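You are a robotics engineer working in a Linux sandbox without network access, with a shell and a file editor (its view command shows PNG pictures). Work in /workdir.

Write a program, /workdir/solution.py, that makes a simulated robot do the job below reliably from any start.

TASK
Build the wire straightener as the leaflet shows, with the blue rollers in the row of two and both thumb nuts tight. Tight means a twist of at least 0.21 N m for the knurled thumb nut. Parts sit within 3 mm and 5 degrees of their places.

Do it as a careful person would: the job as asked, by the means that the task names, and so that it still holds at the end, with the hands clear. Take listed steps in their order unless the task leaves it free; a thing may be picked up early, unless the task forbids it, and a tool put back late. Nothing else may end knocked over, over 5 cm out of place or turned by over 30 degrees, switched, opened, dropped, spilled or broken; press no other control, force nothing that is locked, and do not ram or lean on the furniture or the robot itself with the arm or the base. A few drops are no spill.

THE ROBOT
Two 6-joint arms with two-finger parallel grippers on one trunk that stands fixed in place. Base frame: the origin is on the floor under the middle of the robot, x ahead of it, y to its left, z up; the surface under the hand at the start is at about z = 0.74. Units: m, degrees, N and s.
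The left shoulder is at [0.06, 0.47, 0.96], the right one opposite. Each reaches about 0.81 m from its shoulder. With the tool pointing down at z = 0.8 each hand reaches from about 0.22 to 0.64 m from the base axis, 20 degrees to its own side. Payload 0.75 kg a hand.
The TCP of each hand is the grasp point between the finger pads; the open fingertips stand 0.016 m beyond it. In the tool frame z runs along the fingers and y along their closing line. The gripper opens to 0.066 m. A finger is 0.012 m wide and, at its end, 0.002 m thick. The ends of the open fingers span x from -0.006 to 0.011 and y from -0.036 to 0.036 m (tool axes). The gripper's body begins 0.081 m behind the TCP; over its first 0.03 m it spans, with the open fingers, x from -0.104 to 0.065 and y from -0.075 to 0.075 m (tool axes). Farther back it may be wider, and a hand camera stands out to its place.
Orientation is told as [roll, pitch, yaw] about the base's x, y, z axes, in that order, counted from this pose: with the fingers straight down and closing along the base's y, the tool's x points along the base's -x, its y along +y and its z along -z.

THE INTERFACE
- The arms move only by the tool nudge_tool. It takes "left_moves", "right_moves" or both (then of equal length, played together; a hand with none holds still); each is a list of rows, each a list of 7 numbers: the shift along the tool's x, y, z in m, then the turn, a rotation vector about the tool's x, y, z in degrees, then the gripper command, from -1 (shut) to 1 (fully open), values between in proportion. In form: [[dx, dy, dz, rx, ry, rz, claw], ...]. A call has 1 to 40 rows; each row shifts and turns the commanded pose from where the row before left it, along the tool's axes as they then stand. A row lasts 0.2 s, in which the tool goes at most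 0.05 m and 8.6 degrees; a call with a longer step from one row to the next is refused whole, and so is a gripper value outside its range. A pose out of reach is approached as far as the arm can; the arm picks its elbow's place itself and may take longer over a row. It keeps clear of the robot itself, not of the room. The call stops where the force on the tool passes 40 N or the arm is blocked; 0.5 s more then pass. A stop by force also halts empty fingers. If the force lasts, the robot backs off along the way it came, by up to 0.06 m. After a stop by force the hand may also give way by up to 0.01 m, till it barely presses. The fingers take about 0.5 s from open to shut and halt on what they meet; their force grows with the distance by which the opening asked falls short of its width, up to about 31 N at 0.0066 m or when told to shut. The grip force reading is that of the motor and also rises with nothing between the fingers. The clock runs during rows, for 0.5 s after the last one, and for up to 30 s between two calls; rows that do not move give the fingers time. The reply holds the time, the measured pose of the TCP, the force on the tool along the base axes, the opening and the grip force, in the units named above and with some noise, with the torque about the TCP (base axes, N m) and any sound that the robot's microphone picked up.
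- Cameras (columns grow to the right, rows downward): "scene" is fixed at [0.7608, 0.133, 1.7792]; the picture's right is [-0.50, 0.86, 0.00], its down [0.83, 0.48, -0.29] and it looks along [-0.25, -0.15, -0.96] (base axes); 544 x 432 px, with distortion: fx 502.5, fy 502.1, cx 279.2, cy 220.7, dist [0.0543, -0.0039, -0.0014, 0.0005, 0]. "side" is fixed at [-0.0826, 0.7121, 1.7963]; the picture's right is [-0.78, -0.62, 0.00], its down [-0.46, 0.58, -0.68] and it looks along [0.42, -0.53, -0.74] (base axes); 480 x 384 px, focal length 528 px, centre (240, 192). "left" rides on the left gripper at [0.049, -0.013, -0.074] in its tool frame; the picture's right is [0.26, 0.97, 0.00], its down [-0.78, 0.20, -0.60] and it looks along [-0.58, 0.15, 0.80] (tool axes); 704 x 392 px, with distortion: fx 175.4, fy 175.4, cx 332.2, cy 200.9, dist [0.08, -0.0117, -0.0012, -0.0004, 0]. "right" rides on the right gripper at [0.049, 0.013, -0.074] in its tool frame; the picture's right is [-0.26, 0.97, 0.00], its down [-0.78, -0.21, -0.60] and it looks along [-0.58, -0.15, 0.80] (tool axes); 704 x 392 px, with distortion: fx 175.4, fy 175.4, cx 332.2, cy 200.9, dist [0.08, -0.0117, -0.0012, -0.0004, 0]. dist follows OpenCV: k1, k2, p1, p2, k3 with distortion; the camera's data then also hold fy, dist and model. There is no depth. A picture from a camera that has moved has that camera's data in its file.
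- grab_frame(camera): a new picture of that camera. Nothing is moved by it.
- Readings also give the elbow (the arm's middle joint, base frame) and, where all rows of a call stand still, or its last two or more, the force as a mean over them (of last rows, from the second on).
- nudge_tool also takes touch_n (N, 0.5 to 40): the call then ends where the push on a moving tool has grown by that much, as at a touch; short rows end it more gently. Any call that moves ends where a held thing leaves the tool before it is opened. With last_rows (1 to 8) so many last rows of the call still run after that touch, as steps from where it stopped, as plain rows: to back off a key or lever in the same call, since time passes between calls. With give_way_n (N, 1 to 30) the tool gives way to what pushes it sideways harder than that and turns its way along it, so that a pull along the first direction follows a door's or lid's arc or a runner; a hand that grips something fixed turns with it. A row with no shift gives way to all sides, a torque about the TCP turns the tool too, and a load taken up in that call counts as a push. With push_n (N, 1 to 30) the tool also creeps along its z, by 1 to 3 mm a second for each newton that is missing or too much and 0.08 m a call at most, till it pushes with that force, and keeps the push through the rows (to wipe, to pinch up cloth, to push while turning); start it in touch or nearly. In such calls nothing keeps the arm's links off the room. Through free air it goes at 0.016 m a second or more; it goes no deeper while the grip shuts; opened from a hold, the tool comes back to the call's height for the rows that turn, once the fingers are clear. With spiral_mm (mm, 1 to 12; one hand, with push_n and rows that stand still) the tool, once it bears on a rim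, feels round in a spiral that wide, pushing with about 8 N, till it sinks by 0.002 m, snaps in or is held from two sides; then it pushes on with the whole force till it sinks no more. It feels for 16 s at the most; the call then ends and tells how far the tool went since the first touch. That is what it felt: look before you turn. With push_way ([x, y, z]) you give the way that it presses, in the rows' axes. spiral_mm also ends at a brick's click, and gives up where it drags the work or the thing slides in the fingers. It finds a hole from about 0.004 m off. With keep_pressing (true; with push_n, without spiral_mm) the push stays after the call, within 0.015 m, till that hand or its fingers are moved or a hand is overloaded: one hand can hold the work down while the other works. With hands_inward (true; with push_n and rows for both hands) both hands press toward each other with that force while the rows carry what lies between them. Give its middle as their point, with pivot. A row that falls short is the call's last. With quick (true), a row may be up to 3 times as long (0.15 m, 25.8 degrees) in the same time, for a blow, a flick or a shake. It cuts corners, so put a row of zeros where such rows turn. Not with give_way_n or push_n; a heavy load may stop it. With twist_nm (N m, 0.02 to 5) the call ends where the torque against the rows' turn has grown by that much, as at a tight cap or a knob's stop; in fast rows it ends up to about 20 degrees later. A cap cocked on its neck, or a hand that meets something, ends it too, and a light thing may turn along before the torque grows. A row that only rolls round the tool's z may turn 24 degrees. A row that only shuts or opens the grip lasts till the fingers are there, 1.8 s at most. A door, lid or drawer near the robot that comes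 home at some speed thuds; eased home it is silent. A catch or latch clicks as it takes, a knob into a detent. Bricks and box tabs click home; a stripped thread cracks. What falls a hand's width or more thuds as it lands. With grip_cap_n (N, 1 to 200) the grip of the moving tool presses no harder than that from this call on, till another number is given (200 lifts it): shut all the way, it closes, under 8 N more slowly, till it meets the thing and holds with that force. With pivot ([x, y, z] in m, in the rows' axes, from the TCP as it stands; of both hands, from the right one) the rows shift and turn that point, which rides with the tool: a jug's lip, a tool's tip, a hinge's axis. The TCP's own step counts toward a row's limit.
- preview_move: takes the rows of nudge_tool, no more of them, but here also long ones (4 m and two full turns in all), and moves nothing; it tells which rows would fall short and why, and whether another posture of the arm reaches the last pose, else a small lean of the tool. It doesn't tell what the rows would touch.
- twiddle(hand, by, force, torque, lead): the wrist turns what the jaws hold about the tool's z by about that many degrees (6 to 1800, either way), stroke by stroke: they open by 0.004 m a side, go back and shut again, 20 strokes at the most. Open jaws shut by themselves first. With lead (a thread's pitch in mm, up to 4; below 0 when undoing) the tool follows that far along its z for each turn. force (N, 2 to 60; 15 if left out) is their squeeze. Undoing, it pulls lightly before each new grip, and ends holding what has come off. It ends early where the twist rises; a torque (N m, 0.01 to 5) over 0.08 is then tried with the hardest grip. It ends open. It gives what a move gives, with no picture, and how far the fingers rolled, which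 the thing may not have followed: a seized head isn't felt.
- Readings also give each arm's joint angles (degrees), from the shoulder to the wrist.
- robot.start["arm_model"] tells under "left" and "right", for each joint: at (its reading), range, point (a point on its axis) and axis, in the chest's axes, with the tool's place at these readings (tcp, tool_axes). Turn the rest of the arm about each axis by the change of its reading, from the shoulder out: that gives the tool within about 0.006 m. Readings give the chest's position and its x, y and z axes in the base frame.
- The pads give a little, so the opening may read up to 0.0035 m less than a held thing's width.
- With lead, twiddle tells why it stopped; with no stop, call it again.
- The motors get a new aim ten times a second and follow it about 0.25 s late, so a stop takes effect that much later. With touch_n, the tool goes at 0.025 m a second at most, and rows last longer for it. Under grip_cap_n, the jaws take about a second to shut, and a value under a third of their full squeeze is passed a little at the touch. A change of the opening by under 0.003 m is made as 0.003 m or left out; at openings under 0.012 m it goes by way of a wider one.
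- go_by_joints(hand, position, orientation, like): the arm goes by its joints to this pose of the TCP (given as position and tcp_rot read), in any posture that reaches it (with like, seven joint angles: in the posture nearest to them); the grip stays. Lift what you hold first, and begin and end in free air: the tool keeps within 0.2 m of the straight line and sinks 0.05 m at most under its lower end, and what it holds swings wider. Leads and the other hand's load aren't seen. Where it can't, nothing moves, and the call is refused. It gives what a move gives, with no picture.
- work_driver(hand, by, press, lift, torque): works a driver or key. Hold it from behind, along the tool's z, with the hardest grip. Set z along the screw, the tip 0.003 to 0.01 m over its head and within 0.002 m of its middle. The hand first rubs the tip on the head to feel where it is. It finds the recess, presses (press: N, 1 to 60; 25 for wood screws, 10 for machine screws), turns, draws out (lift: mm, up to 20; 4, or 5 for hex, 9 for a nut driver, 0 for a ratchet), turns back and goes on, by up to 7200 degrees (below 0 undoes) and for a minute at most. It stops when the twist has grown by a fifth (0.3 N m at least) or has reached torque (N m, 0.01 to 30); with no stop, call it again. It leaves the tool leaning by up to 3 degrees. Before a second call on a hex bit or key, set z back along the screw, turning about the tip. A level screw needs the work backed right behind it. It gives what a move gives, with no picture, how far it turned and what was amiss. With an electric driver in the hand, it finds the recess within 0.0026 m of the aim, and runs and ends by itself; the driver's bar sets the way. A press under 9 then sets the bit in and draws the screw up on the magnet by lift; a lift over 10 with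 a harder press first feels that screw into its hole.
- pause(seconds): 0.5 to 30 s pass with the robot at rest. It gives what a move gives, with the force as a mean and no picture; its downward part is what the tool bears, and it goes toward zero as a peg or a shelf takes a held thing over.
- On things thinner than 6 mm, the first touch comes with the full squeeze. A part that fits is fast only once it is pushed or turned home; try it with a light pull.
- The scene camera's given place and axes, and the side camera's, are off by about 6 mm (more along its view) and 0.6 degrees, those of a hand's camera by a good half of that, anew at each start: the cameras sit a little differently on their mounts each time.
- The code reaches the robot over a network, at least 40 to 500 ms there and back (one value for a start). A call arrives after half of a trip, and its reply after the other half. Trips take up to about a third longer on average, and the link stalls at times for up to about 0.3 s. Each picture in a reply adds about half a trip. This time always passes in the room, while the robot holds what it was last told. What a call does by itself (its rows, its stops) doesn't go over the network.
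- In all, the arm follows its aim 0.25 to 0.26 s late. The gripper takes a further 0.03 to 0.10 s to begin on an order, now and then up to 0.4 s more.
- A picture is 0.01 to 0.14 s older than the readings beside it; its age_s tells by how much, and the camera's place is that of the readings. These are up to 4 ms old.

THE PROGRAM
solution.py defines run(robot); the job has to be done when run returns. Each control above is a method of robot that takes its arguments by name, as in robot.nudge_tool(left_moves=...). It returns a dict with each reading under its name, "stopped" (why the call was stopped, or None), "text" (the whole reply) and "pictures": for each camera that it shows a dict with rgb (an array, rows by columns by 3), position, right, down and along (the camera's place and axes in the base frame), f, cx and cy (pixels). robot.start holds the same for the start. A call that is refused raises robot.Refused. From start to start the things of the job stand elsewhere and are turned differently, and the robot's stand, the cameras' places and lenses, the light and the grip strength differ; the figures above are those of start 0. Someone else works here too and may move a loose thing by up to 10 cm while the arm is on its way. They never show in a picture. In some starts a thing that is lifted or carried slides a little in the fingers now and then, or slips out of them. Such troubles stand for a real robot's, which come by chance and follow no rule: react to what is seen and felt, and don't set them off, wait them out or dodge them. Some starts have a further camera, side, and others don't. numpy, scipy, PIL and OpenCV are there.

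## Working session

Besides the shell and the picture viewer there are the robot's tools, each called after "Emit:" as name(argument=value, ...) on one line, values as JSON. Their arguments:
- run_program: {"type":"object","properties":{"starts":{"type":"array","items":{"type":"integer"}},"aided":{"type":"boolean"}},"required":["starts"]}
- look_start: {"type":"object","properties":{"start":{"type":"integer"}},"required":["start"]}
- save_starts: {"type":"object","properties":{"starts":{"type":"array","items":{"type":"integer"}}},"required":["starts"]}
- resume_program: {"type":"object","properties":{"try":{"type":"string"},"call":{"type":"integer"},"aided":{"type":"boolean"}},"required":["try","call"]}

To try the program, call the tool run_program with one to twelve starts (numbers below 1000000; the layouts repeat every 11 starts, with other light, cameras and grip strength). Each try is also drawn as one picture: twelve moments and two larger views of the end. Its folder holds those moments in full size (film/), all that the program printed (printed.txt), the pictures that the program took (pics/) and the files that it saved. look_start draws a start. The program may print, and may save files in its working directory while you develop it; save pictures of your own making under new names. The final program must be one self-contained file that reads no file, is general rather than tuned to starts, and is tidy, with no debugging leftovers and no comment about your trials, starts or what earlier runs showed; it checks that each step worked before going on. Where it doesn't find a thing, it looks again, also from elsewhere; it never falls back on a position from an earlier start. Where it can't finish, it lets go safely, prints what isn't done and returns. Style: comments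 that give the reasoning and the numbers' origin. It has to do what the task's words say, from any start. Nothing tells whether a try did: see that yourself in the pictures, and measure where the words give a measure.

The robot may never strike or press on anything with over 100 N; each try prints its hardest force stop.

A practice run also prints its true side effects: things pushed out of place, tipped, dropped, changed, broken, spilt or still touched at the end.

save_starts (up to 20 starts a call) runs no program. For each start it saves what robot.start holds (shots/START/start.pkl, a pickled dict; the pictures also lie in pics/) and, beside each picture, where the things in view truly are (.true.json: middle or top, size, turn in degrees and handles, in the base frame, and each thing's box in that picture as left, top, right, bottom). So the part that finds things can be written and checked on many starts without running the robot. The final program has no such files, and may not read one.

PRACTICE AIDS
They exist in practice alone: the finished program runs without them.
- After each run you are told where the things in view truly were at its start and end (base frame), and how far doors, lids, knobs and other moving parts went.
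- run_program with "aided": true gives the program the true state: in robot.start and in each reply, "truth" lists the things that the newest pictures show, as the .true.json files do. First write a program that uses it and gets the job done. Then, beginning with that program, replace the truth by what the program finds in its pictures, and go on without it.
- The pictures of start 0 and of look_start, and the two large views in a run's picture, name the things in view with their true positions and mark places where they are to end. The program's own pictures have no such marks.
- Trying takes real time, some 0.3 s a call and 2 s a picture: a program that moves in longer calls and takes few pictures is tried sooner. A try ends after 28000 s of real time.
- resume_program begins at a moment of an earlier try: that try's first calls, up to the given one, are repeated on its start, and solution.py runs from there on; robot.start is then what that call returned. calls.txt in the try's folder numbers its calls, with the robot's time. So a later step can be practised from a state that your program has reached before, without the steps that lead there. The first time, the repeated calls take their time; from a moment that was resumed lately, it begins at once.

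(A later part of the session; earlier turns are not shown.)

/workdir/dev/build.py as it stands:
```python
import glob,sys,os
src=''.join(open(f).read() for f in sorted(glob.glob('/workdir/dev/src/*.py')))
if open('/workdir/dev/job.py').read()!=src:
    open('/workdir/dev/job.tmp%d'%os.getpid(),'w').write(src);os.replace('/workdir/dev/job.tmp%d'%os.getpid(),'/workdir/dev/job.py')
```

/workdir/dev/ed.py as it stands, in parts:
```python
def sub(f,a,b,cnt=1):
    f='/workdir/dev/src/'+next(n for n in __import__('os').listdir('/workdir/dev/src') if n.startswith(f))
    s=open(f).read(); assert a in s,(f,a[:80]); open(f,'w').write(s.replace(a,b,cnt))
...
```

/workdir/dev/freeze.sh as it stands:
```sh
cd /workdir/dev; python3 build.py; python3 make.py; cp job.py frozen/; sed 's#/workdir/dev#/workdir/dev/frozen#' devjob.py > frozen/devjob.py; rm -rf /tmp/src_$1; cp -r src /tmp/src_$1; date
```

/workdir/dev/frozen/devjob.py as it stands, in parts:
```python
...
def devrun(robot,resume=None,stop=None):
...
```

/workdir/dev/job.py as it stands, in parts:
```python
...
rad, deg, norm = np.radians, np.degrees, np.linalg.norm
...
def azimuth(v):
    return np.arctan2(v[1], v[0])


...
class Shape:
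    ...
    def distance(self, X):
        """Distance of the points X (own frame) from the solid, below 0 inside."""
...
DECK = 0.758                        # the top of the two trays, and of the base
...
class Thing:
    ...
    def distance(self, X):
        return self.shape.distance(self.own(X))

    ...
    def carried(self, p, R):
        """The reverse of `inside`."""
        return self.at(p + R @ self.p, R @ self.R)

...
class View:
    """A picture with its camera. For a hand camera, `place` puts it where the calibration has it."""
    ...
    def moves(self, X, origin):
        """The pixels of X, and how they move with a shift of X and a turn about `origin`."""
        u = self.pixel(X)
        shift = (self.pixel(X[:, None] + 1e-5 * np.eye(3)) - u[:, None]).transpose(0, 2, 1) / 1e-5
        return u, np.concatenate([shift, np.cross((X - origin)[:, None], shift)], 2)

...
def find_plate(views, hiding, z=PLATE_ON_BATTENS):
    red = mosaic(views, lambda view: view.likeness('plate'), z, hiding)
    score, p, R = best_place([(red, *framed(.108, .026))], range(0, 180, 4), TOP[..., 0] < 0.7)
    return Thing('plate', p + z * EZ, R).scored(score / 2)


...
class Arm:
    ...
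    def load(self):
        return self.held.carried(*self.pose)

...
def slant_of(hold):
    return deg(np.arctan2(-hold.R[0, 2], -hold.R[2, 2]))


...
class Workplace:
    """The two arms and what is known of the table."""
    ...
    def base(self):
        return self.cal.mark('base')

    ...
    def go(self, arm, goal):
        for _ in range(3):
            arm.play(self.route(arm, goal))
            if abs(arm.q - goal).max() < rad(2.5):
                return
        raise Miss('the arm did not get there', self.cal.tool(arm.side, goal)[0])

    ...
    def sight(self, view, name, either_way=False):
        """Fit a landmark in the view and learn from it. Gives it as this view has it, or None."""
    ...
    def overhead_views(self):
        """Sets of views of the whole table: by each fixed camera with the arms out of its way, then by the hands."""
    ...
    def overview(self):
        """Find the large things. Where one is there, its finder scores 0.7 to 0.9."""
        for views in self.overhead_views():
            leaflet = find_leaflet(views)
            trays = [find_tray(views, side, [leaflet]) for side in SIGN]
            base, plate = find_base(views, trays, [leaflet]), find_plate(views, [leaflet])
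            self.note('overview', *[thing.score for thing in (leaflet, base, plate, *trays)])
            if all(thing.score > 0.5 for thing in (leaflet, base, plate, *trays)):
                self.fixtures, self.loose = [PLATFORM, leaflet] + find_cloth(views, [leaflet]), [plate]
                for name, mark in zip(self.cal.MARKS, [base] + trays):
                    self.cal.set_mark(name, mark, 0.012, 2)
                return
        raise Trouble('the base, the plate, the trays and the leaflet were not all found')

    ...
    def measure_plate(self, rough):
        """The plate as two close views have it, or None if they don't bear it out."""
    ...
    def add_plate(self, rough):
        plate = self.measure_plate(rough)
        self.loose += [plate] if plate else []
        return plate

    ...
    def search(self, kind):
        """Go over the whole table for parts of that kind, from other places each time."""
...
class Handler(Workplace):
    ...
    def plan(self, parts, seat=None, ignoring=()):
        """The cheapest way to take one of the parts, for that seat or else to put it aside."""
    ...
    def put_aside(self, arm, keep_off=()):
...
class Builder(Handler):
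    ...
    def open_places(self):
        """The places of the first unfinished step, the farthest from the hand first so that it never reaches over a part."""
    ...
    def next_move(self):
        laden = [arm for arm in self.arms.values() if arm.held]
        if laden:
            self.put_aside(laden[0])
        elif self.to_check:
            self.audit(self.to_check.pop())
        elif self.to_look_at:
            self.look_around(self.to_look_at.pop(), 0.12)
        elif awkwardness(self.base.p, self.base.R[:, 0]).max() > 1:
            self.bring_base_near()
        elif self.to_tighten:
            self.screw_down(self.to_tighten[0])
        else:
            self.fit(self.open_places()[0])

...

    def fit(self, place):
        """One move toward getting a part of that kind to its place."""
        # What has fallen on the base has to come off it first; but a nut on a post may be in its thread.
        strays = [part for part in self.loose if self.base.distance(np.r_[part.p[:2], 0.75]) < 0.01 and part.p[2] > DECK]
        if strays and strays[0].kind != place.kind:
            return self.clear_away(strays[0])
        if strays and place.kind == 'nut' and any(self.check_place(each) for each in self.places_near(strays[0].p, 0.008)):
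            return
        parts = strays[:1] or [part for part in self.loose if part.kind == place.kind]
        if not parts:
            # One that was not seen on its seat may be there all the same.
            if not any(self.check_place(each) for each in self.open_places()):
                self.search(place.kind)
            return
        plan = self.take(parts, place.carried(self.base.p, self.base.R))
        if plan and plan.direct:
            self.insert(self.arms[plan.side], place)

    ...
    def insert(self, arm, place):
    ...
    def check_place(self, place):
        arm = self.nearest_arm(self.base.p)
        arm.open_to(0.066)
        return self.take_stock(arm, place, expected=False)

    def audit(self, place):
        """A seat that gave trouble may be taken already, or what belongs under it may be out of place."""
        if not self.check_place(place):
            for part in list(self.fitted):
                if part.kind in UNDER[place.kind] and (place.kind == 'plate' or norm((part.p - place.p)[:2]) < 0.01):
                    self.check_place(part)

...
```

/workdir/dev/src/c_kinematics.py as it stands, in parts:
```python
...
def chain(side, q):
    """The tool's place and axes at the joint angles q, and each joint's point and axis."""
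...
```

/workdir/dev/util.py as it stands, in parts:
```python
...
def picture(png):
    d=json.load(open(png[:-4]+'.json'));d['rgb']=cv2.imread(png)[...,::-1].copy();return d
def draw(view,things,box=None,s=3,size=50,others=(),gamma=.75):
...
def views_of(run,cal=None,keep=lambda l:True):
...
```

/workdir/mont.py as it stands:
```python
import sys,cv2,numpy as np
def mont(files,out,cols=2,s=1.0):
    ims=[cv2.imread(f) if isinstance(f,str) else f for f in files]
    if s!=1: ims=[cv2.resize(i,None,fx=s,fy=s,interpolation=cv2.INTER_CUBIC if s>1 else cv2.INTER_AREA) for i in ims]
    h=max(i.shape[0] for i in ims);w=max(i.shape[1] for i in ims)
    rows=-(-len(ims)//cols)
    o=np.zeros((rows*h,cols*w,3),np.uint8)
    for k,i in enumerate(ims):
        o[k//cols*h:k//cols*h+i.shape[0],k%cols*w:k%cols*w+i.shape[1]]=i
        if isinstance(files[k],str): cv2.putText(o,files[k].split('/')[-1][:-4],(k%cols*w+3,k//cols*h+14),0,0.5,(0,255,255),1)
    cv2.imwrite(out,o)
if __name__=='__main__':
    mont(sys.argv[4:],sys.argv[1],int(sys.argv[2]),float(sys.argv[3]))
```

```bash
cd /workdir; grep 'MISS\|!!\|nudged' runs/027_*/notes.txt | cut -c1-190; cat dev/src/d_vision.py | sed -n 250,449p
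```

```text
runs/027_start68/notes.txt:   !! 95 stopped in row 4 (right hand): the held thing left the tool; the commanded pose is now the measured one stopped in row 4 (right hand): the held thing left
runs/027_start68/notes.txt:   !! 138 stopped in row 4 (right hand): the held thing left the tool; the commanded pose is now the measured one stopped in row 4 (right hand): the held thing lef
runs/027_start68/notes.txt:   !! 271 stopped in row 4 (left hand): the held thing left the tool; the commanded pose is now the measured one stopped in row 4 (left hand): the held thing left 
runs/027_start68/notes.txt:527 t1031 MISS the bush has slid in the fingers [262.2  26.5 772. ]
runs/027_start69/notes.txt:   !! 96 stopped in row 4 (right hand): the held thing left the tool; the commanded pose is now the measured one stopped in row 4 (right hand): the held thing left
runs/027_start69/notes.txt:213 t372 MISS the axle is out of reach [597.   71.8 746.5]
runs/027_start69/notes.txt:220 t385 MISS the arm did not get there [640.5 144.5 868.8]
runs/027_start69/notes.txt:223 t389 MISS the arm did not get there [647.7 154.9 868.8]
runs/027_start69/notes.txt:226 t393 MISS the arm did not get there [654.8 165.5 868.8]
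runs/027_start69/notes.txt:408 t716 MISS the bush has slid in the fingers [407.4 -77.5 772. ]
runs/027_start69/notes.txt:452 t793 MISS the bush is out of reach [649.2 152.9 749.6]
runs/027_start69/notes.txt:732 t1256 nudged [ 0.4 -3.3 -0. ] -2.18
runs/027_start69/notes.txt:746 t1281 nudged [ 0.1 -3.  -0. ] -1.60
runs/027_start71/notes.txt:330 t568 nudged [1.  0.3 2.6] 0.27
runs/027_start71/notes.txt:399 t687 MISS the bush has slid in the fingers [ 319.1 -130.3  772. ]
runs/027_start71/notes.txt:556 t938 MISS the top plate is out of reach [ 662.8 -380.6  764.4]
runs/027_start72/notes.txt:   !! 87 stopped in row 2 (right hand): the held thing left the tool; the commanded pose is now the measured one stopped in row 2 (right hand): the held thing left
runs/027_start72/notes.txt:   !! 127 stopped in row 4 (right hand): the held thing left the tool; the commanded pose is now the measured one stopped in row 4 (right hand): the held thing lef
runs/027_start72/notes.txt:312 t561 MISS the axle has slid in the fingers [276.2 -51.6 768.5]
runs/027_start72/notes.txt:603 t1029 MISS the bush did not go on [270.9   4.3 772.1]
runs/027_start72/notes.txt:931 t1612 MISS the thumb nut has slid in the fingers [ 299.7 -143.5  796. ]
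runs/027_start73/notes.txt:223 t437 MISS the axle has slid in the fingers [390.2 -89.4 768.5]
runs/027_start73/notes.txt:654 t1225 nudged [ 0.5 -1.5  1.7] -0.98
runs/027_start74/notes.txt:214 t418 MISS the axle has slid in the fingers [ 336.7 -123.4  768.5]
runs/027_start74/notes.txt:337 t645 MISS the bush has slid in the fingers [ 374.9 -138.4  772. ]
runs/027_start74/notes.txt:417 t807 MISS the bush has slid in the fingers [ 336.5 -123.5  772. ]
runs/027_start74/notes.txt:741 t1370 MISS the blue roller did not go on [ 336.8 -123.7  773. ]
runs/027_start74/notes.txt:889 t1645 nudged [ 0.5 -2.7  0.4] -1.71
runs/027_start74/notes.txt:995 t1840 nudged [ 0.3 -1.5  0. ] -1.19
runs/027_start74/notes.txt:1093 t2031 nudged [-0.7  0.6  0.2] 1.33
runs/027_start75/notes.txt:   !! 104 stopped in row 4 (right hand): the held thing left the tool; the commanded pose is now the measured one stopped in row 4 (right hand): the held thing lef
runs/027_start76/notes.txt:343 t676 MISS the bush has slid in the fingers [403.7 -77.  772. ]
runs/027_start76/notes.txt:   !! 401 stopped in row 6 (right hand): the held thing left the tool; the commanded pose is now the measured one stopped in row 6 (right hand): the held thing lef
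runs/027_start76/notes.txt:401 t790 MISS the white roller slipped out of the fingers [ 462.2 -255.1  822.2]
runs/027_start76/notes.txt:554 t1047 MISS the white roller did not go on [403.7 -76.5 773. ]
runs/027_start76/notes.txt:   !! 724 stopped in row 12 (right hand): the held thing left the tool; the commanded pose is now the measured one stopped in row 12 (right hand): the held thing l
runs/027_start76/notes.txt:724 t1347 MISS the top plate slipped out of the fingers [ 520.  -231.7  821.2]
runs/027_start78/notes.txt:195 t334 MISS the axle has slid in the fingers [412.2 -82.5 768.5]
runs/027_start78/notes.txt:357 t609 MISS the bush has slid in the fingers [ 401.9 -121.8  772. ]
runs/027_start78/notes.txt:677 t1139 nudged [ 0.2 -2.1 -0.2] -1.37
runs/027_start79/notes.txt:   !! 103 stopped in row 4 (right hand): the held thing left the tool; the commanded pose is now the measured one stopped in row 4 (right hand): the held thing lef
runs/027_start79/notes.txt:   !! 580 stopped in row 16 (right hand): the held thing left the tool; the commanded pose is now the measured one stopped in row 16 (right hand): the held thing l
runs/027_start79/notes.txt:580 t982 MISS the top plate slipped out of the fingers [ 469.9 -154.1  825.4]
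runs/027_start79/notes.txt:   !! 620 stopped in row 3 (right hand): the held thing left the tool; the commanded pose is now the measured one stopped in row 3 (right hand): the held thing lef
runs/027_start79/notes.txt:620 t1033 MISS the top plate slipped out of the fingers [365.  -91.5 806.4]
        if len(u):
            moved = (moves @ J.reshape(-1, 6).T).reshape(len(moves), -1, 2) + u
            edges, like = agreement(view, thing.kind, sigma, moved, directions)
            # Any clutter meets a quarter of an edge.
            score += (edges - 0.25).sum(1) * thing.shape.step / (6 * thing.shape.radius) + like @ colours
    return score / len(views)


def quality(thing, views, others=()):
    """The mean agreement of the edges, and by how much the colour inside exceeds that around; 1 at best."""
    got, most = np.zeros(3), np.full(3, 1e-9)
    for view in views:
        u, _, directions, colours = template(thing, view, others, 29)
        if len(u):
            edges, like = agreement(view, thing.kind, 0.6, u, directions)
            telling, faces = sample(view.telling + 0.4 * (view.free - view.telling), u)[len(edges):], colours > 0
            got += edges.sum(), like[faces].sum(), like[~faces].sum()
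            most += len(edges), telling[faces].sum(), telling[~faces].sum()
    edges, inside, around = got / most
    return edges, (inside - around) / 2


def credit(part, views, others=()):
    """How far the views bear a part out: over 0.7 if it is there."""
    edges, colour = quality(part, views, others)
    if part.kind == 'white' and part.p[2] > DECK and any(other.kind == 'bush' and other.distance(part.p) < 0.025 for other in others):
        return max(edges + colour, 1.35 * edges)        # on the assembly it has no colour of its own
    return edges + colour if colour > 0.15 else 0


def locate(thing, views, prior, others=()):
    """fit_edges from the best of many random moves, where `prior` is too wide for the edges alone."""
    draws = np.random.default_rng(0).multivariate_normal(np.zeros(6), prior, 1500)
    scatter = max(np.median(norm(view.moves(thing.world(thing.shape.skin[::7]), thing.p)[1] @ draws[:20].T, axis=1))
                  for view in views)
    starts, spans = [np.zeros(6)], [3, 2, 2]
    if scatter > 2:
        sigma = 1.5 if scatter < 8 else 3.0
        scores = np.concatenate([match(thing, views, part, sigma, others) for part in np.split(1.3 * draws, 3)])
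        starts += list(1.3 * draws[np.argsort(-scores)[:2 if scatter < 8 else 6]])
        spans = [4, 3, 2, 2] if scatter < 8 else [8, 6, 4, 3, 2, 2]
    fits = [fit_edges(thing, views, prior, spans, others, x) for x in starts]
    return max(fits, key=lambda fit: fit.met - surprise(fit.x, prior) / 2)


# ============================================================================ finding things

CELL = 0.003
TOP = lattice(np.arange(0.19, 0.85, CELL), np.arange(-0.66, 0.66, CELL), [0.0])[:, :, 0]     # the table in cells


def best_place(patches, yaws, allowed=True):
    """Where a pattern fits best. A patch is a map and its rectangles (x0, x1, y0, y1, weight)."""
    best = (-np.inf,)
    reach = np.arange(-75, 76) * CELL
    for yaw in rad(yaws):
        x, y = np.moveaxis(lattice(reach, reach) @ rz(yaw)[:2, :2], -1, 0)
        score = 0
        for image, *rectangles in patches:
            inside = [((x0 < x) & (x < x1) & (y0 < y) & (y < y1), w) for x0, x1, y0, y1, w in rectangles]
            kernel = sum(mask * w / mask.sum() for mask, w in inside)
            score = score + cv2.filter2D(image, -1, kernel.astype(np.float32), borderType=cv2.BORDER_CONSTANT)
        score = np.where(allowed, score, -9)
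        k = np.unravel_index(score.argmax(), score.shape)
        best = max(best, (score[k], yaw, k), key=lambda entry: entry[0])
    return best[0], TOP[best[2]], rz(best[1])


def framed(a, b, rim=0.015):
    """Rectangles that weigh the mean inside half sizes a, b against the mean of a rim around."""
    share = a * b / ((a + rim) * (b + rim) - a * b)
    return (-a, a, -b, b, 1 + share), (-a - rim, a + rim, -b - rim, b + rim, -1 - share)


def mosaic(views, image_of, z, hiding=()):
    """The mean of the views' images on the level z, from above; 0 where none shows it."""
    total, weights = 0, 1e-3
    for view in views:
        rays = TOP + z * EZ - view.p
        u = view.pixel(view.p + rays)
        weight = sample(view.free, u) * (norm(rays, axis=2) < 0.3 if view.side else True)
        for thing in hiding:
            weight[weight > 0] = thing.depth(view.p, rays[weight > 0]) > 1
        total, weights = total + weight * sample(np.float32(image_of(view)), u), weights + weight
    return np.float32(total / weights)


def right_way_round(thing, views, others=()):
    """The base and the plate look the same after half a turn, but for their holes."""
    return max((thing, thing.at(thing.p, thing.R @ rz(np.pi))), key=lambda either: quality(either, views, others)[0])


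def find_base(views, trays, hiding):
    """The base is neither mat nor tray, and mostly the brightest thing on the table."""
    bare = np.min([tray.distance(TOP + DECK * EZ) for tray in trays], 0) > 0.003
    solid = mosaic(views, lambda view: np.minimum(-view.likeness('mat'), ramp(view.tint()[2], -0.6, 0.4)), DECK, hiding)
    bright = mosaic(views, lambda view: ramp(view.tint()[2], 0.2, 0.4), DECK, hiding)
    image = np.where(bare, np.minimum(solid, (solid + bright) / 2), -1)
    score, p, R = best_place([(image, *framed(.108, .038))], range(0, 180, 4), (abs(TOP[..., 1]) < 0.27) & (TOP[..., 0] < 0.7))
    return Thing('base', p + DECK * EZ, R).scored(score / 2)


def find_plate(views, hiding, z=PLATE_ON_BATTENS):
    red = mosaic(views, lambda view: view.likeness('plate'), z, hiding)
    score, p, R = best_place([(red, *framed(.108, .026))], range(0, 180, 4), TOP[..., 0] < 0.7)
    return Thing('plate', p + z * EZ, R).scored(score / 2)


def find_leaflet(views):
    """The leaflet leans back by 28 degrees; its lower edge is where paper meets mat."""
    solid = mosaic(views, lambda view: -view.likeness('mat'), TABLE)
    paper = np.minimum(solid, mosaic(views, lambda view: ramp(view.tint()[2], -0.3, -0.1), TABLE))
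    ends = (0, .012, -.25, -.21, -.2), (0, .012, .21, .25, -.2)
    score, p, R = best_place([(paper, (0, .012, -.21, .21, .7), (0, .05, -.19, .19, .3)),
                              (solid, (-.02, 0, -.21, .21, -.6), *ends)], range(-30, 31, 2), TOP[..., 0] > 0.6)
    return Thing('leaflet', p + TABLE * EZ, R @ ry(rad(28))).scored(score / 2)


def find_tray(views, side, hiding):
    solid = mosaic(views, lambda view: -view.likeness('mat'), DECK, hiding)
    dark = np.minimum(solid, mosaic(views, lambda view: ramp(view.tint()[2], 0.3, 0.1), DECK, hiding))
    score, p, R = best_place([(dark, (-.1, .1, -.13, .13, 1)), (solid, *framed(.1, .13))], range(-20, 21, 2),
                             (-SIGN[side] * TOP[..., 1] > 0.1) & (TOP[..., 0] > 0.32))
    return Thing('tray', p + DECK * EZ, R).scored(score / 3)


def find_cloth(views, hiding):
    """Whatever is yellow over more than a nut's width, as a heap up to 45 mm high; a list of one or none."""
    yellow = np.uint8(blur(mosaic(views, lambda view: view.likeness('cloth'), DECK, hiding), 1.5) > 0) * (TOP[..., 1] < 0)
    core = cv2.morphologyEx(yellow, cv2.MORPH_OPEN, np.ones((13, 13), np.uint8))
    for _ in range(12):                 # take in its corners again
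        core = cv2.dilate(core, None) & yellow
    inward = cv2.distanceTransform(core, cv2.DIST_L2, 3)[::4, ::4] * CELL
    heap, heights = TOP[::4, ::4][inward > 0], np.minimum(0.012 + 1.5 * inward[inward > 0], 0.045)
    if len(heap) == 0:
        return []
    middle = heap.mean(0)
    shape = Shape([(x, y, 0, height, .009) for (x, y, _), height in zip(heap - middle, heights)], step=0.02)
    return [Thing('cloth', middle + TABLE * EZ, shape=shape)]


def seeds(kind, views, open_ground, heights):
    """Places where the views agree on a spot of that kind's colour, best first."""
    radius = {'axle': 0.007, 'bush': 0.01}.get(kind, 0.016)
    away = norm(lattice(*[np.arange(-12, 13) * CELL] * 2), axis=2)
    disc, ring = away < radius, (away > SHAPES[kind].radius + 0.003) & (away < SHAPES[kind].radius + 0.012)
    votes = [mosaic(views, lambda view: 0.5 + blur(view.likeness(kind), 1.5) / 2, z) for z in heights]
    vote = cv2.filter2D(np.dstack(votes), -1, np.float32(disc / disc.sum() - 0.8 * ring / ring.sum())).max(2) * open_ground
    peaks = (vote > 0.15) & (vote >= cv2.dilate(vote, np.ones((9, 9), np.uint8)))
    return TOP[peaks][np.argsort(-vote[peaks])]


def best_views(p, views, others=(), count=3):
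    """The nearest views that show the surroundings of p."""
    X = p + lattice(*[[-0.012, 0.012]] * 2, [0.0]).reshape(-1, 3)

    def worth(view):
        shown = sample(view.free, view.pixel(X)) > 0
        for other in others:
            shown &= other.depth(view.p, X - view.p) > 0.9
        return shown.mean() ** 2 / norm(view.p - p)

    return [view for view in sorted(views, key=worth, reverse=True)[:count] if worth(view) > 1.5]


# The tilts (degrees) at which a part rests on a flat top, and those at which it may lean on an edge.
RESTING = {'axle': (0, 99), 'bush': (0, 100, 180), 'white': (0, 90), 'blue': (0, 90), 'nut': (0, 90, 180)}
LEANING = {'axle': (30, 55, 75, 120), 'bush': (30, 60, 130), 'white': (20, 42, 65), 'blue': (20, 42, 65), 'nut': (25, 55, 135)}
SYMMETRIC = ('white', 'blue')


def identify(kind, seed, views, levels, misfit, others=(), reach=0.012):
    """The pose of a part of that kind near `seed` that fits the views best, resting on one of the levels.

    `misfit` tells by how many metres a pose goes against gravity or into other things.
    """
    steps = np.linspace(-reach, reach, 11)
    moves = np.pad(lattice(steps, steps).reshape(-1, 2), ((0, 0), (0, 4)))
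    fits = []
    # A pose with fewer freedoms is the likelier one at an equal fit.
    for tilts, bonus in ((RESTING[kind][:1], 0.12), (RESTING[kind][1:], 0.06), (LEANING[kind], 0)):
        guesses = []
        for level in levels:
            for tilt in tilts:
                count = 1 if tilt % 180 == 0 else int(4 + 16 * np.sin(rad(tilt)))
                for yaw in np.arange(count) * 2 * np.pi / count:
                    part = Thing(kind, seed, rz(yaw) @ ry(rad(tilt))).resting_on(level)
                    scores = match(part, views, moves, 1.5, others)
                    guesses.append((scores.max(), part.nudged(moves[scores.argmax()])))
        for _, part in sorted(guesses, key=lambda guess: -guess[0])[:len(levels) if tilts == (0,) else 4]:
            prior = spread(0.003, 0.001, 0.5, 0.5) if part.upright else spread(0.004, 0.002, 8, 8)
            part = part.nudged(fit_edges(part, views, prior, [3, 3, 2, 2], others).x)
            fits.append((bonus + match(part, views, np.zeros((1, 6)), 0.6, others, 29)[0] - 50 * misfit(part), part))
        part = max(fits, key=lambda fit: fit[0])[1]
        part.score = credit(part, views, others) - 50 * misfit(part)
        if part.score > 1.2 and quality(part, views, others)[0] > 0.7:
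            break
    return part
```

```bash
cd /workdir; grep -v ' sight \|towing\|== cp' runs/027_start69/notes.txt | awk '$1>=196 && $1<=262' | cut -c1-170; echo; grep -v ' sight \| part \|towing\|== cp' runs/027_start71/notes.txt | awk '$1>=540 && $1<=600' | cut -c1-170; sed -n '216,227p' runs/027_start69/calls.txt | cut -c1-200
```

```text
197 t344 peck 12.00 [-0.1  0.1 14.9] [1.  0.1 3.8]
198 t345 down [ 1.3 -0.4  3.2]
199 t347 down [ 1.5 -0.6  0.4]
203 t352 seated axle [ 0.3 -0.1  0.2] 1.25 0.59 0.41
203 t352 plan axle [596.8  73.3 743.8] 98 False inf None None None
209 t360 part axle True [594.8  73.8 748. ] 99 1.10
209 t360 plan axle [594.8  73.8 748. ] 99 True 20 left 125 False
211 t364 again axle [598.3  69.8 747.1] [ 3.5 -4.  -0.9] 100 0.52 0.60
211 t364 plan axle [598.3  69.8 747.1] 100 True 21 left -125 False
213 t372 again axle [597.   71.8 746.5] [-1.3  2.  -0.6] 100 0.37 0.67
213 t372 plan axle [597.   71.8 746.5] 100 True inf None None None
213 t372 MISS the axle is out of reach [597.   71.8 746.5]
220 t385 MISS the arm did not get there [640.5 144.5 868.8]
223 t389 MISS the arm did not get there [647.7 154.9 868.8]
226 t393 MISS the arm did not get there [654.8 165.5 868.8]
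240 t404 again bush [629.5 194.4 770.4] [-1.7 -0.9  2.8] 0.12 0.71 0.71
240 t404 again bush [648.7 152.7 750.4] [-0.4 -0.2  0.7] 0.44 0.47 0.52
240 t404 again bush [632.4 104.5 749.2] [ 0.   0.6 -0.5] 0.50 0.62 0.81
240 t404 again axle [597.1  70.2 741.9] [ 0.1 -1.6 -4.6] 97 0.46 0.59
240 t404 part nut False [712.  258.3 755.4] 130 -0.27
240 t404 part nut False [726.2 224.  755.1] 132 0.56
240 t404 part nut False [728.  253.  755.1] 132 0.57
240 t404 part nut False [720.9  99.6 754.6] 138 0.52
240 t404 part nut False [723.9 173.7 755. ] 134 0.59
240 t404 part nut False [728.3  70.3 755.4] 45 -0.10
240 t404 part nut False [723.9 187.6 755. ] 134 0.55
240 t404 plan axle [597.   71.8 746.5] 100 False inf None None None
246 t416 part axle True [598.4  72.7 748.7] 102 0.87
246 t416 plan axle [598.4  72.7 748.7] 102 True 21 left 135 False
248 t420 again axle [596.9  70.6 747.4] [-1.4 -2.1 -1.3] 99 0.53 0.62
251 t425 gripped 10.80 [ 1.8 -0.1  1.8]
253 t430 hold 0.62 [ 1.9  0.3 -2.2] [-0. -0. -0.]
254 t432 aside axle [340.5 223.3 748. ] 99 -0.69 True
257 t436 plan axle [340.5 223.3 748. ] 99 True 2.58 left -47 True
260 t446 again axle [339.  225.7 747. ] [-1.5  2.4 -1. ] 96 0.62 0.66

541 t917 hold 0.71 [ 0.3 -0.1  1.4] [-0.2 -0.5 -0. ]
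541 t917 hover [2.4 1.5 3.7] 0.80
546 t925 peck 26 [-0.4  0.5 28.9] [-1.1 -0.7 16.1]
551 t932 peck 17.00 [-0.5 -0.3 19.2] [-0.8 -1.3  4.6]
552 t933 down [-0.1 -0.4 -1.2]
556 t938 seated blue [-0.1 -0.6  1.2] 0.65 0.84 0.82
556 t938 plan plate [ 662.8 -380.6  764.4] 2.71 True inf None None None
556 t938 MISS the top plate is out of reach [ 662.8 -380.6  764.4]
570 t953 again plate [ 660.4 -382.3  769.3] [-2.4 -1.7  4.9] 0.57 0.93 0.96
570 t953 plan plate [ 662.8 -380.6  764.4] 2.71 False inf None None None
574 t957 plate [ 660.4 -383.8  768.8] 0.21 1.84
574 t957 plan plate [ 660.4 -383.8  768.8] 0.21 True 9.13 right -0.00 False
576 t962 again plate [ 660.1 -382.7  770.8] [-0.3  1.1  2. ] 0.05 0.91 0.98
582 t970 gripped 52 [ 0.1  1.7 -1.6]
584 t978 hold 0.88 [-0.  -0.3  1.1] [0.7 0.6 0.1]
585 t981 aside plate [ 342.1 -319.1  743. ] 1.06 0.88 False
588 t985 plan plate [ 342.1 -319.1  743. ] 0.00 False 1.77 right -0.00 True
592 t991 plate [ 341.6 -320.   745.4] 1.15 1.92
592 t991 plan plate [ 341.6 -320.   745.4] 1.15 True 1.51 right -0.00 True
594 t995 again plate [ 341.7 -319.7  745.7] [0.  0.3 0.3] 1.01 0.94 0.99
600 t1004 gripped 52 [-0.4 -1.3 -0.8]
216 380.4 s nudge_tool
217 380.5 s grab_frame
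218 382.5 s nudge_tool
219 383.7 s nudge_tool
220 384.9 s nudge_tool
221 386.4 s nudge_tool
222 387.7 s nudge_tool
223 388.9 s nudge_tool
224 390.2 s nudge_tool
225 391.4 s nudge_tool
226 392.6 s nudge_tool
227 394.0 s nudge_tool
```

```bash
cd /workdir/dev; cat > t7.py <<'E'
from util import *
M=pickle.load(open('/workdir/runs/027_start69/moves.pkl','rb'))
for k,m in enumerate(M):
    if abs(m['error']).max()>rad(2): print(k,m['side'],deg(m['q']),deg(m['error']),chain(m['side'],m['q'])[0]*1e3,(chain(m['side'],m['q']+m['error'])[0]-chain(m['side'],m['q'])[0])*1e3)
import glob
for f in sorted(glob.glob('/workdir/runs/02[467]_*/moves.pkl')):
    M=pickle.load(open(f,'rb'));e=np.array([abs(m['error']).max() for m in M]);print(f[14:26],len(M),(e>rad(2.5)).sum(),end='; ')
E
python3 t7.py
```

```text
49 left [58.4 55.5 34.9  0.4 71.3 -2.4] [-0.1  1.7 -2.  -0.2  1.  -0. ] [396.6 -78.7 889.4] [ 2.  -0.4 -7. ]
79 left [ 63.4  60.6  41.3   4.8  58.9 -13. ] [-0.1  1.1 -2.3  0.   1.8  0.4] [ 338.6 -117.2  804.9] [ 1.3 -0.7 -0.1]
86 left [ 63.1  60.8  43.1   6.1  56.7 -13.8] [-0.   0.4 -2.1  0.1  1.9 -0.1] [ 337.9 -116.6  795.1] [ 0.9 -2.1  7. ]
104 left [ 33.2  66.5  33.4  14.   60.7 -41.4] [ 0.1  1.1 -2.2 -0.3  1.2  0.8] [590.4  72.4 789.7] [ 1.4 -1.3  0.1]
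108 left [28.9 62.7 26.1  0.1 71.7 -1.8] [ 0.1  2.  -3.   0.2  1.2 -0.2] [638.2 150.7 862.9] [ 1.  -2.1 -4.9]
109 left [28.9 62.7 26.1  0.1 71.7 -1.8] [ 0.  -3.   4.  -0.2 -1.7  0.1] [638.2 150.7 862.9] [-2.1  1.2 10.6]
110 left [28.9 62.7 26.1  0.1 71.7 -1.8] [ 0.1  2.3 -2.9 -0.   1.  -0. ] [638.2 150.7 862.9] [ 1.  -1.2 -9.6]
111 left [27.8 63.7 24.1  0.1 72.7 -1.8] [-0.1 -2.   3.   0.1 -1.1 -0. ] [645.2 161.  862.9] [-1.6  2.2  5.1]
112 left [27.8 63.7 24.1  0.1 72.7 -1.8] [ 0.   2.5 -4.  -0.1  1.5  0.3] [645.2 161.  862.9] [ 2.6 -1.1 -5.2]
113 left [27.8 63.7 24.1  0.1 72.7 -1.8] [ 0.  -3.   4.5  0.2 -1.8 -0. ] [645.2 161.  862.9] [-3.3  0.8  7.4]
114 left [26.7 64.9 21.7  0.1 73.9 -1.7] [-0.   3.6 -4.3 -0.2  2.2 -0.1] [652.1 171.4 863. ] [ -0.7   1.3 -16.7]
115 left [26.7 64.9 21.7  0.1 73.9 -1.7] [-0.  -3.9  4.   0.1 -2.2 -0.1] [652.1 171.4 863. ] [ 0.8 -0.5 21.3]
116 left [26.7 64.9 21.7  0.1 73.9 -1.7] [ 0.1  3.6 -3.9 -0.1  2.5  0. ] [652.1 171.4 863. ] [ -3.4   0.7 -20. ]
117 left [25.6 49.3 54.9  0.6 48.4 -2.3] [ 0.2 -2.3  1.4 -0.3 -1.3  0.4] [644.7 188.4 859.4] [ 1.  -2.1 18.6]
196 left [ 6.5 61.7 33.9 -0.1 72.9 -1.5] [-0.   1.4 -2.5  0.1  0.9 -0.1] [686.7 398.7 824.5] [ 3.4 -0.5 -1.1]
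201 left [ 8.1 69.9 28.8 -3.3 79.8 38. ] [ 0.  -1.   2.7  0.1 -1.2 -0. ] [659.5 396.  762. ] [-4.1  0.1 -3.2]
203 left [ 8.1 69.9 28.8 -3.3 79.8 38. ] [ 0.  -0.9  2.3  0.2 -0.8  0.1] [659.5 396.  762. ] [-4.4 -0.4 -3.1]
238 left [29.9 54.8 40.1 -0.  73.7 -1.9] [ 0.1 -0.8  2.   0.1 -1.2 -0. ] [595.6 161.6 863.4] [-3.  -0.1 -2.8]
436 right [42.4 46.7 54.8  0.1 79.   0.4] [-0.   0.8 -2.3 -0.1  1.5 -0. ] [467.2 -98.1 863.2] [3.3 2.1 4.3]
024_start33/ 415 0; 024_start34/ 961 0; 024_start35/ 305 0; 024_start36/ 394 0; 024_start37/ 517 0; 024_start38/ 501 0; 024_start39/ 431 0; 024_start40/ 444 0; 024_start42/ 352 0; 024_start43/ 406 1; 026_start55/ 558 0; 026_start56/ 545 0; 026_start57/ 480 0; 026_start58/ 490 1; 026_start59/ 546 1; 026_start60/ 605 0; 026_start61/ 367 0; 026_start62/ 654 0; 026_start63/ 637 0; 026_start64/ 448 0; 026_start65/ 638 0; 026_start67/ 368 0; 027_start68/ 459 0; 027_start69/ 644 11; 027_start70/ 436 0; 027_start71/ 436 1; 027_start72/ 552 0; 027_start73/ 386 0; 027_start74/ 606 0; 027_start75/ 360 0; 027_start76/ 559 0; 027_start77/ 349 0; 027_start78/ 459 0; 027_start79/ 367 0; 
```

```bash
cd /workdir/dev; cat ed.py; python3 - <<'E'
from ed import *
sub('g',"if abs(arm.q - goal).max() < rad(2.5):","if abs(arm.q - goal).max() < rad(5):")
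sub('g',"""            for views in self.overhead_views():
                if self.add_plate(find_plate(views, self.fixtures[1:2])):
                    return
""","""            for views in self.overhead_views():
                rough = find_plate(views, self.fixtures[1:2])
                if self.base.distance(rough.p) < 0.025:     # then it lies on the studs and pins
                    rough = find_plate(views, self.fixtures[1:2], DECK + 0.04)
                if self.add_plate(rough):
                    return
""")
sub('h',"""            self.put_aside(laden[0])
        elif self.to_check:""","""            self.put_aside(laden[0])
        elif not self.covered and all(part.kind != 'plate' for part in self.loose):
            self.search('plate')        # before all else, since it may lie on top of anything
        elif self.to_check:""")
sub('h',"""        strays = [part for part in self.loose if self.base.distance(np.r_[part.p[:2], 0.75]) < 0.01 and part.p[2] > DECK]
        if strays and""","""        strays = self.strays()
        if strays and""")
sub('h',"""    def fit(self, place):""","""    def strays(self):
        \"\"\"The loose parts that lie on the base.\"\"\"
        return [part for part in self.loose if self.base.distance(np.r_[part.p[:2], 0.75]) < 0.01 and part.p[2] > DECK]

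    def fit(self, place):""")
sub('h',"""        if not self.check_place(place):
            for part in list""","""        if not self.check_place(place) and not self.strays():
            for part in list""")
E
cat > t8.py <<'E'
from util import *
log=[];Workplace.note=lambda s,*a:print('   ',*map(devjob.fmt,a))
run='027_start79';w=load(f'/workdir/runs/{run}/cp620.pkl');w.robot=Off
print(sorted(os.path.basename(f) for f in glob.glob(f'/workdir/runs/{run}/pics/*') if 'scene.png' in f or 'side.png' in f))
for f in sorted(glob.glob(f'/workdir/runs/{run}/pics/*'))[::1]:
    if f.endswith(('scene.png','side.png')):
        V=[View(picture(f))]
        r=find_plate(V,w.fixtures[1:2]);r2=find_plate(V,w.fixtures[1:2],DECK+.04);print(os.path.basename(f),r.p*1e3,r.score,w.base.distance(r.p),r2.p*1e3,deg(azimuth(r2.R[:,0])))
        if w.base.distance(r.p)<.025: rough=r2
V=views_of(run,w.cal,keep=lambda l:620<l['n']<654);print([v.n for v in V])
for pair in ([V[-5],V[-4]],[V[-3],V[-2]],[V[1],V[2]]):
    w.look_from=lambda *a:pair
    pl=w.measure_plate(rough)
w.loose.append(pl);print(w.strays())
for v in V: w.sight(v,'base')
place=w.open_places()[0];plan=w.plan([pl],place.carried(w.base.p,w.base.R));print(plan.cost,plan.side,plan.direct,slant_of(plan.hold))
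cv2.imwrite('/workdir/v/p79.png',np.hstack([draw(v,[pl],size=130,s=2) for v in V[1:4]]))
E
python3 t8.py
```

```text
def sub(f,a,b,cnt=1):
    f='/workdir/dev/src/'+next(n for n in __import__('os').listdir('/workdir/dev/src') if n.startswith(f))
    s=open(f).read(); assert a in s,(f,a[:80]); open(f,'w').write(s.replace(a,b,cnt))
def cut(f,a,z,b):
    """replace from a up to (not including) z; z None = end of file"""
    f='/workdir/dev/src/'+next(n for n in __import__('os').listdir('/workdir/dev/src') if n.startswith(f))
    s=open(f).read(); i=s.index(a); j=len(s) if z is None else s.index(z,i+1); open(f,'w').write(s[:i]+b+s[j:])
['000_scene.png', '000_side.png', '004_scene.png', '129_scene.png', '182_scene.png', '655_scene.png', '695_scene.png', '706_side.png']
000_scene.png [ 598.  -228.   770.3] 0.9011891 0.2170195766042239 [ 589. -225.  798.] 92.0
000_side.png [ 583.  -216.   770.3] 0.80855274 0.19828520238965738 [ 568. -195.  798.] 92.0
004_scene.png [ 598.  -225.   770.3] 0.89158326 0.21469277153880406 [ 586. -222.  798.] 92.0
129_scene.png [ 598.  -225.   770.3] 0.8915321 0.21469277153880406 [ 586. -222.  798.] 92.0
182_scene.png [ 598.  -225.   770.3] 0.8910027 0.21469277153880406 [ 586. -222.  798.] 92.0
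655_scene.png [ 502.  -168.   770.3] 0.8864591 0.11029868871145744 [ 493. -165.  798.] 152.0
695_scene.png [373.  -90.  770.3] 0.86381376 0.012299999999999978 [367. -90. 798.] 40.0
706_side.png [367.  -99.  770.3] 0.69397235 0.012299999999999978 [355. -81. 798.] 36.0
[621, 623, 625, 627, 628, 630, 632, 634, 635, 637, 639, 641, 645, 647, 649, 651, 653]
    plate [361.3 -86.7 796. ] 5.88 1.89
    plate [360.8 -88.1 795.3] 5.43 1.90
    plate [361.2 -87.7 795.1] 4.48 1.87
[<job.Thing object at 0x7fcd9cb8f0d0>]
    sight base 32 42 3.01 [-0.3  0.4 -0.7]
    sight base 37 43 0.11 [-0.1  0.1  0. ]
    sight base 43 47 1.06 [ 0.4 -0.2  0.3]
    sight base 53 55 0.73 [-0.1 -0.  -0.1]
    sight base 54 55 0.59 [ 0. -0.  0.]
    sight base 25 27 0.11 [ 0.1 -0.2 -0. ]
    sight base 25 26 0.03 [0. 0. 0.]
    sight base 36 36 1.53 [0.5 0.  0.3]
    sight base 36 36 1.21 [ 0.5 -0.   0.2]
    sight base 43 46 0.01 [ 0. -0. -0.]
    sight base 40 44 0.14 [ 0.1 -0.1  0.1]
    sight base 52 54 0.06 [ 0.1 -0.1  0. ]
    sight base 49 53 0.33 [ 0.1 -0.   0. ]
    sight base 48 50 0.73 [ 0.2 -0.1  0.1]
    sight base 31 44 2.94 [-0.2 -0.4 -0.1]
    sight base 55 59 0.14 [ 0.   0.1 -0.1]
    sight base 21 32 2.70 [ 0.2  0.5 -0.6]
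0.04542635213539652 right True -0.0
```

View /workdir/v/p79.png

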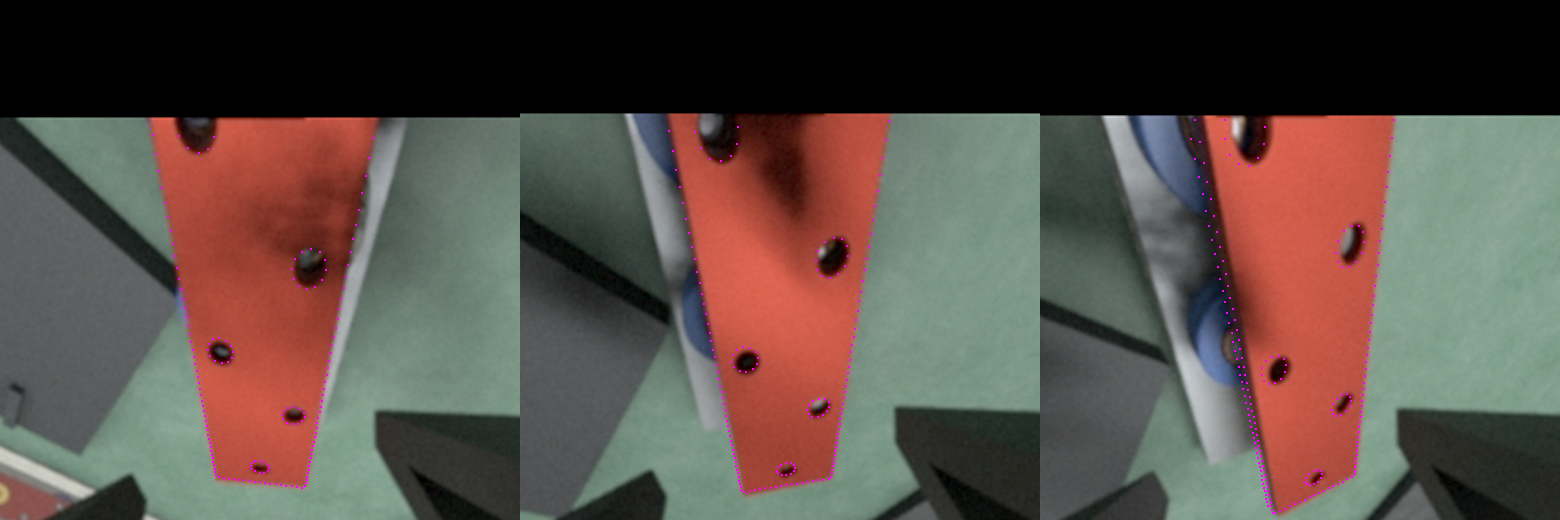

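```bash
cd /workdir/dev; sh freeze.sh 028; cat > /workdir/solution.py <<'E'
import sys
sys.path.insert(0,'/workdir/dev/frozen')
from devjob import *
def run(robot):
    devrun(robot,resume='/workdir/runs/027_start79/cp620.pkl')
E
```

```text
once only: []
undefined: set()
2264 lines; over 130 columns: 8
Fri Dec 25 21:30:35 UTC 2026
```

Emit:
resume_program(try="027_start79", call=620)

```text
start 79: the program ran to its end; ended at 1900 s after 561 calls; force stops 0; side effects: none; picture: runs/028_start79/film.png
truly, at the start (base frame, m): straightener base middle [0.556, 0.005, 0.77], turned 8.0 degrees; steel axle middle [0.633, 0.491, 0.762], turned -171.0 degrees; flanged bronze bush middle [0.417, 0.308, 0.768], turned -58.0 degrees; white guide roller middle [0.454, -0.141, 0.766], turned -62.0 degrees; steel axle middle [0.643, 0.389, 0.762], turned 93.0 degrees; flanged bronze bush middle [0.615, 0.183, 0.749], turned -166.0 degrees; white guide roller middle [0.465, -0.199, 0.766], turned 174.0 degrees; steel axle middle [0.548, 0.326, 0.768], turned -18.0 degrees; flanged bronze bush middle [0.365, 0.383, 0.749], turned -78.0 degrees; white guide roller middle [0.53, -0.268, 0.766], turned 53.0 degrees; steel axle middle [0.463, 0.492, 0.762], turned -84.0 degrees; flanged bronze bush middle [0.418, 0.234, 0.768], turned 157.0 degrees; blue guide roller middle [0.529, -0.198, 0.766], turned -74.0 degrees; steel axle middle [0.565, 0.228, 0.768], turned 139.0 degrees; flanged bronze bush middle [0.518, 0.164, 0.749], turned -175.0 degrees; blue guide roller middle [0.381, -0.102, 0.748], turned -162.0 degrees
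truly, at the end (base frame, m): straightener base middle [0.373, -0.108, 0.77], turned 50.0 degrees; steel axle middle [0.402, -0.096, 0.768], turned 108.0 degrees; flanged bronze bush middle [0.402, -0.096, 0.772], turned -159.0 degrees; white guide roller middle [0.325, -0.141, 0.773], turned 18.0 degrees; steel axle middle [0.366, -0.139, 0.768], turned 64.0 degrees; flanged bronze bush middle [0.397, -0.055, 0.772], turned 140.0 degrees; white guide roller middle [0.397, -0.055, 0.773], turned -91.0 degrees; steel axle middle [0.361, -0.098, 0.768], turned -17.0 degrees; flanged bronze bush middle [0.325, -0.141, 0.772], turned 81.0 degrees; white guide roller middle [0.361, -0.098, 0.773], turned 104.0 degrees; steel axle middle [0.397, -0.055, 0.768], turned 175.0 degrees; flanged bronze bush middle [0.366, -0.139, 0.772], turned -169.0 degrees; blue guide roller middle [0.402, -0.096, 0.773], turned 21.0 degrees; steel axle middle [0.325, -0.141, 0.768], turned 84.0 degrees; flanged bronze bush middle [0.361, -0.098, 0.772], turned -104.0 degrees; blue guide roller middle [0.366, -0.138, 0.773], turned 78.0 degrees
The straightener is built and both thumb nuts are tight.
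```

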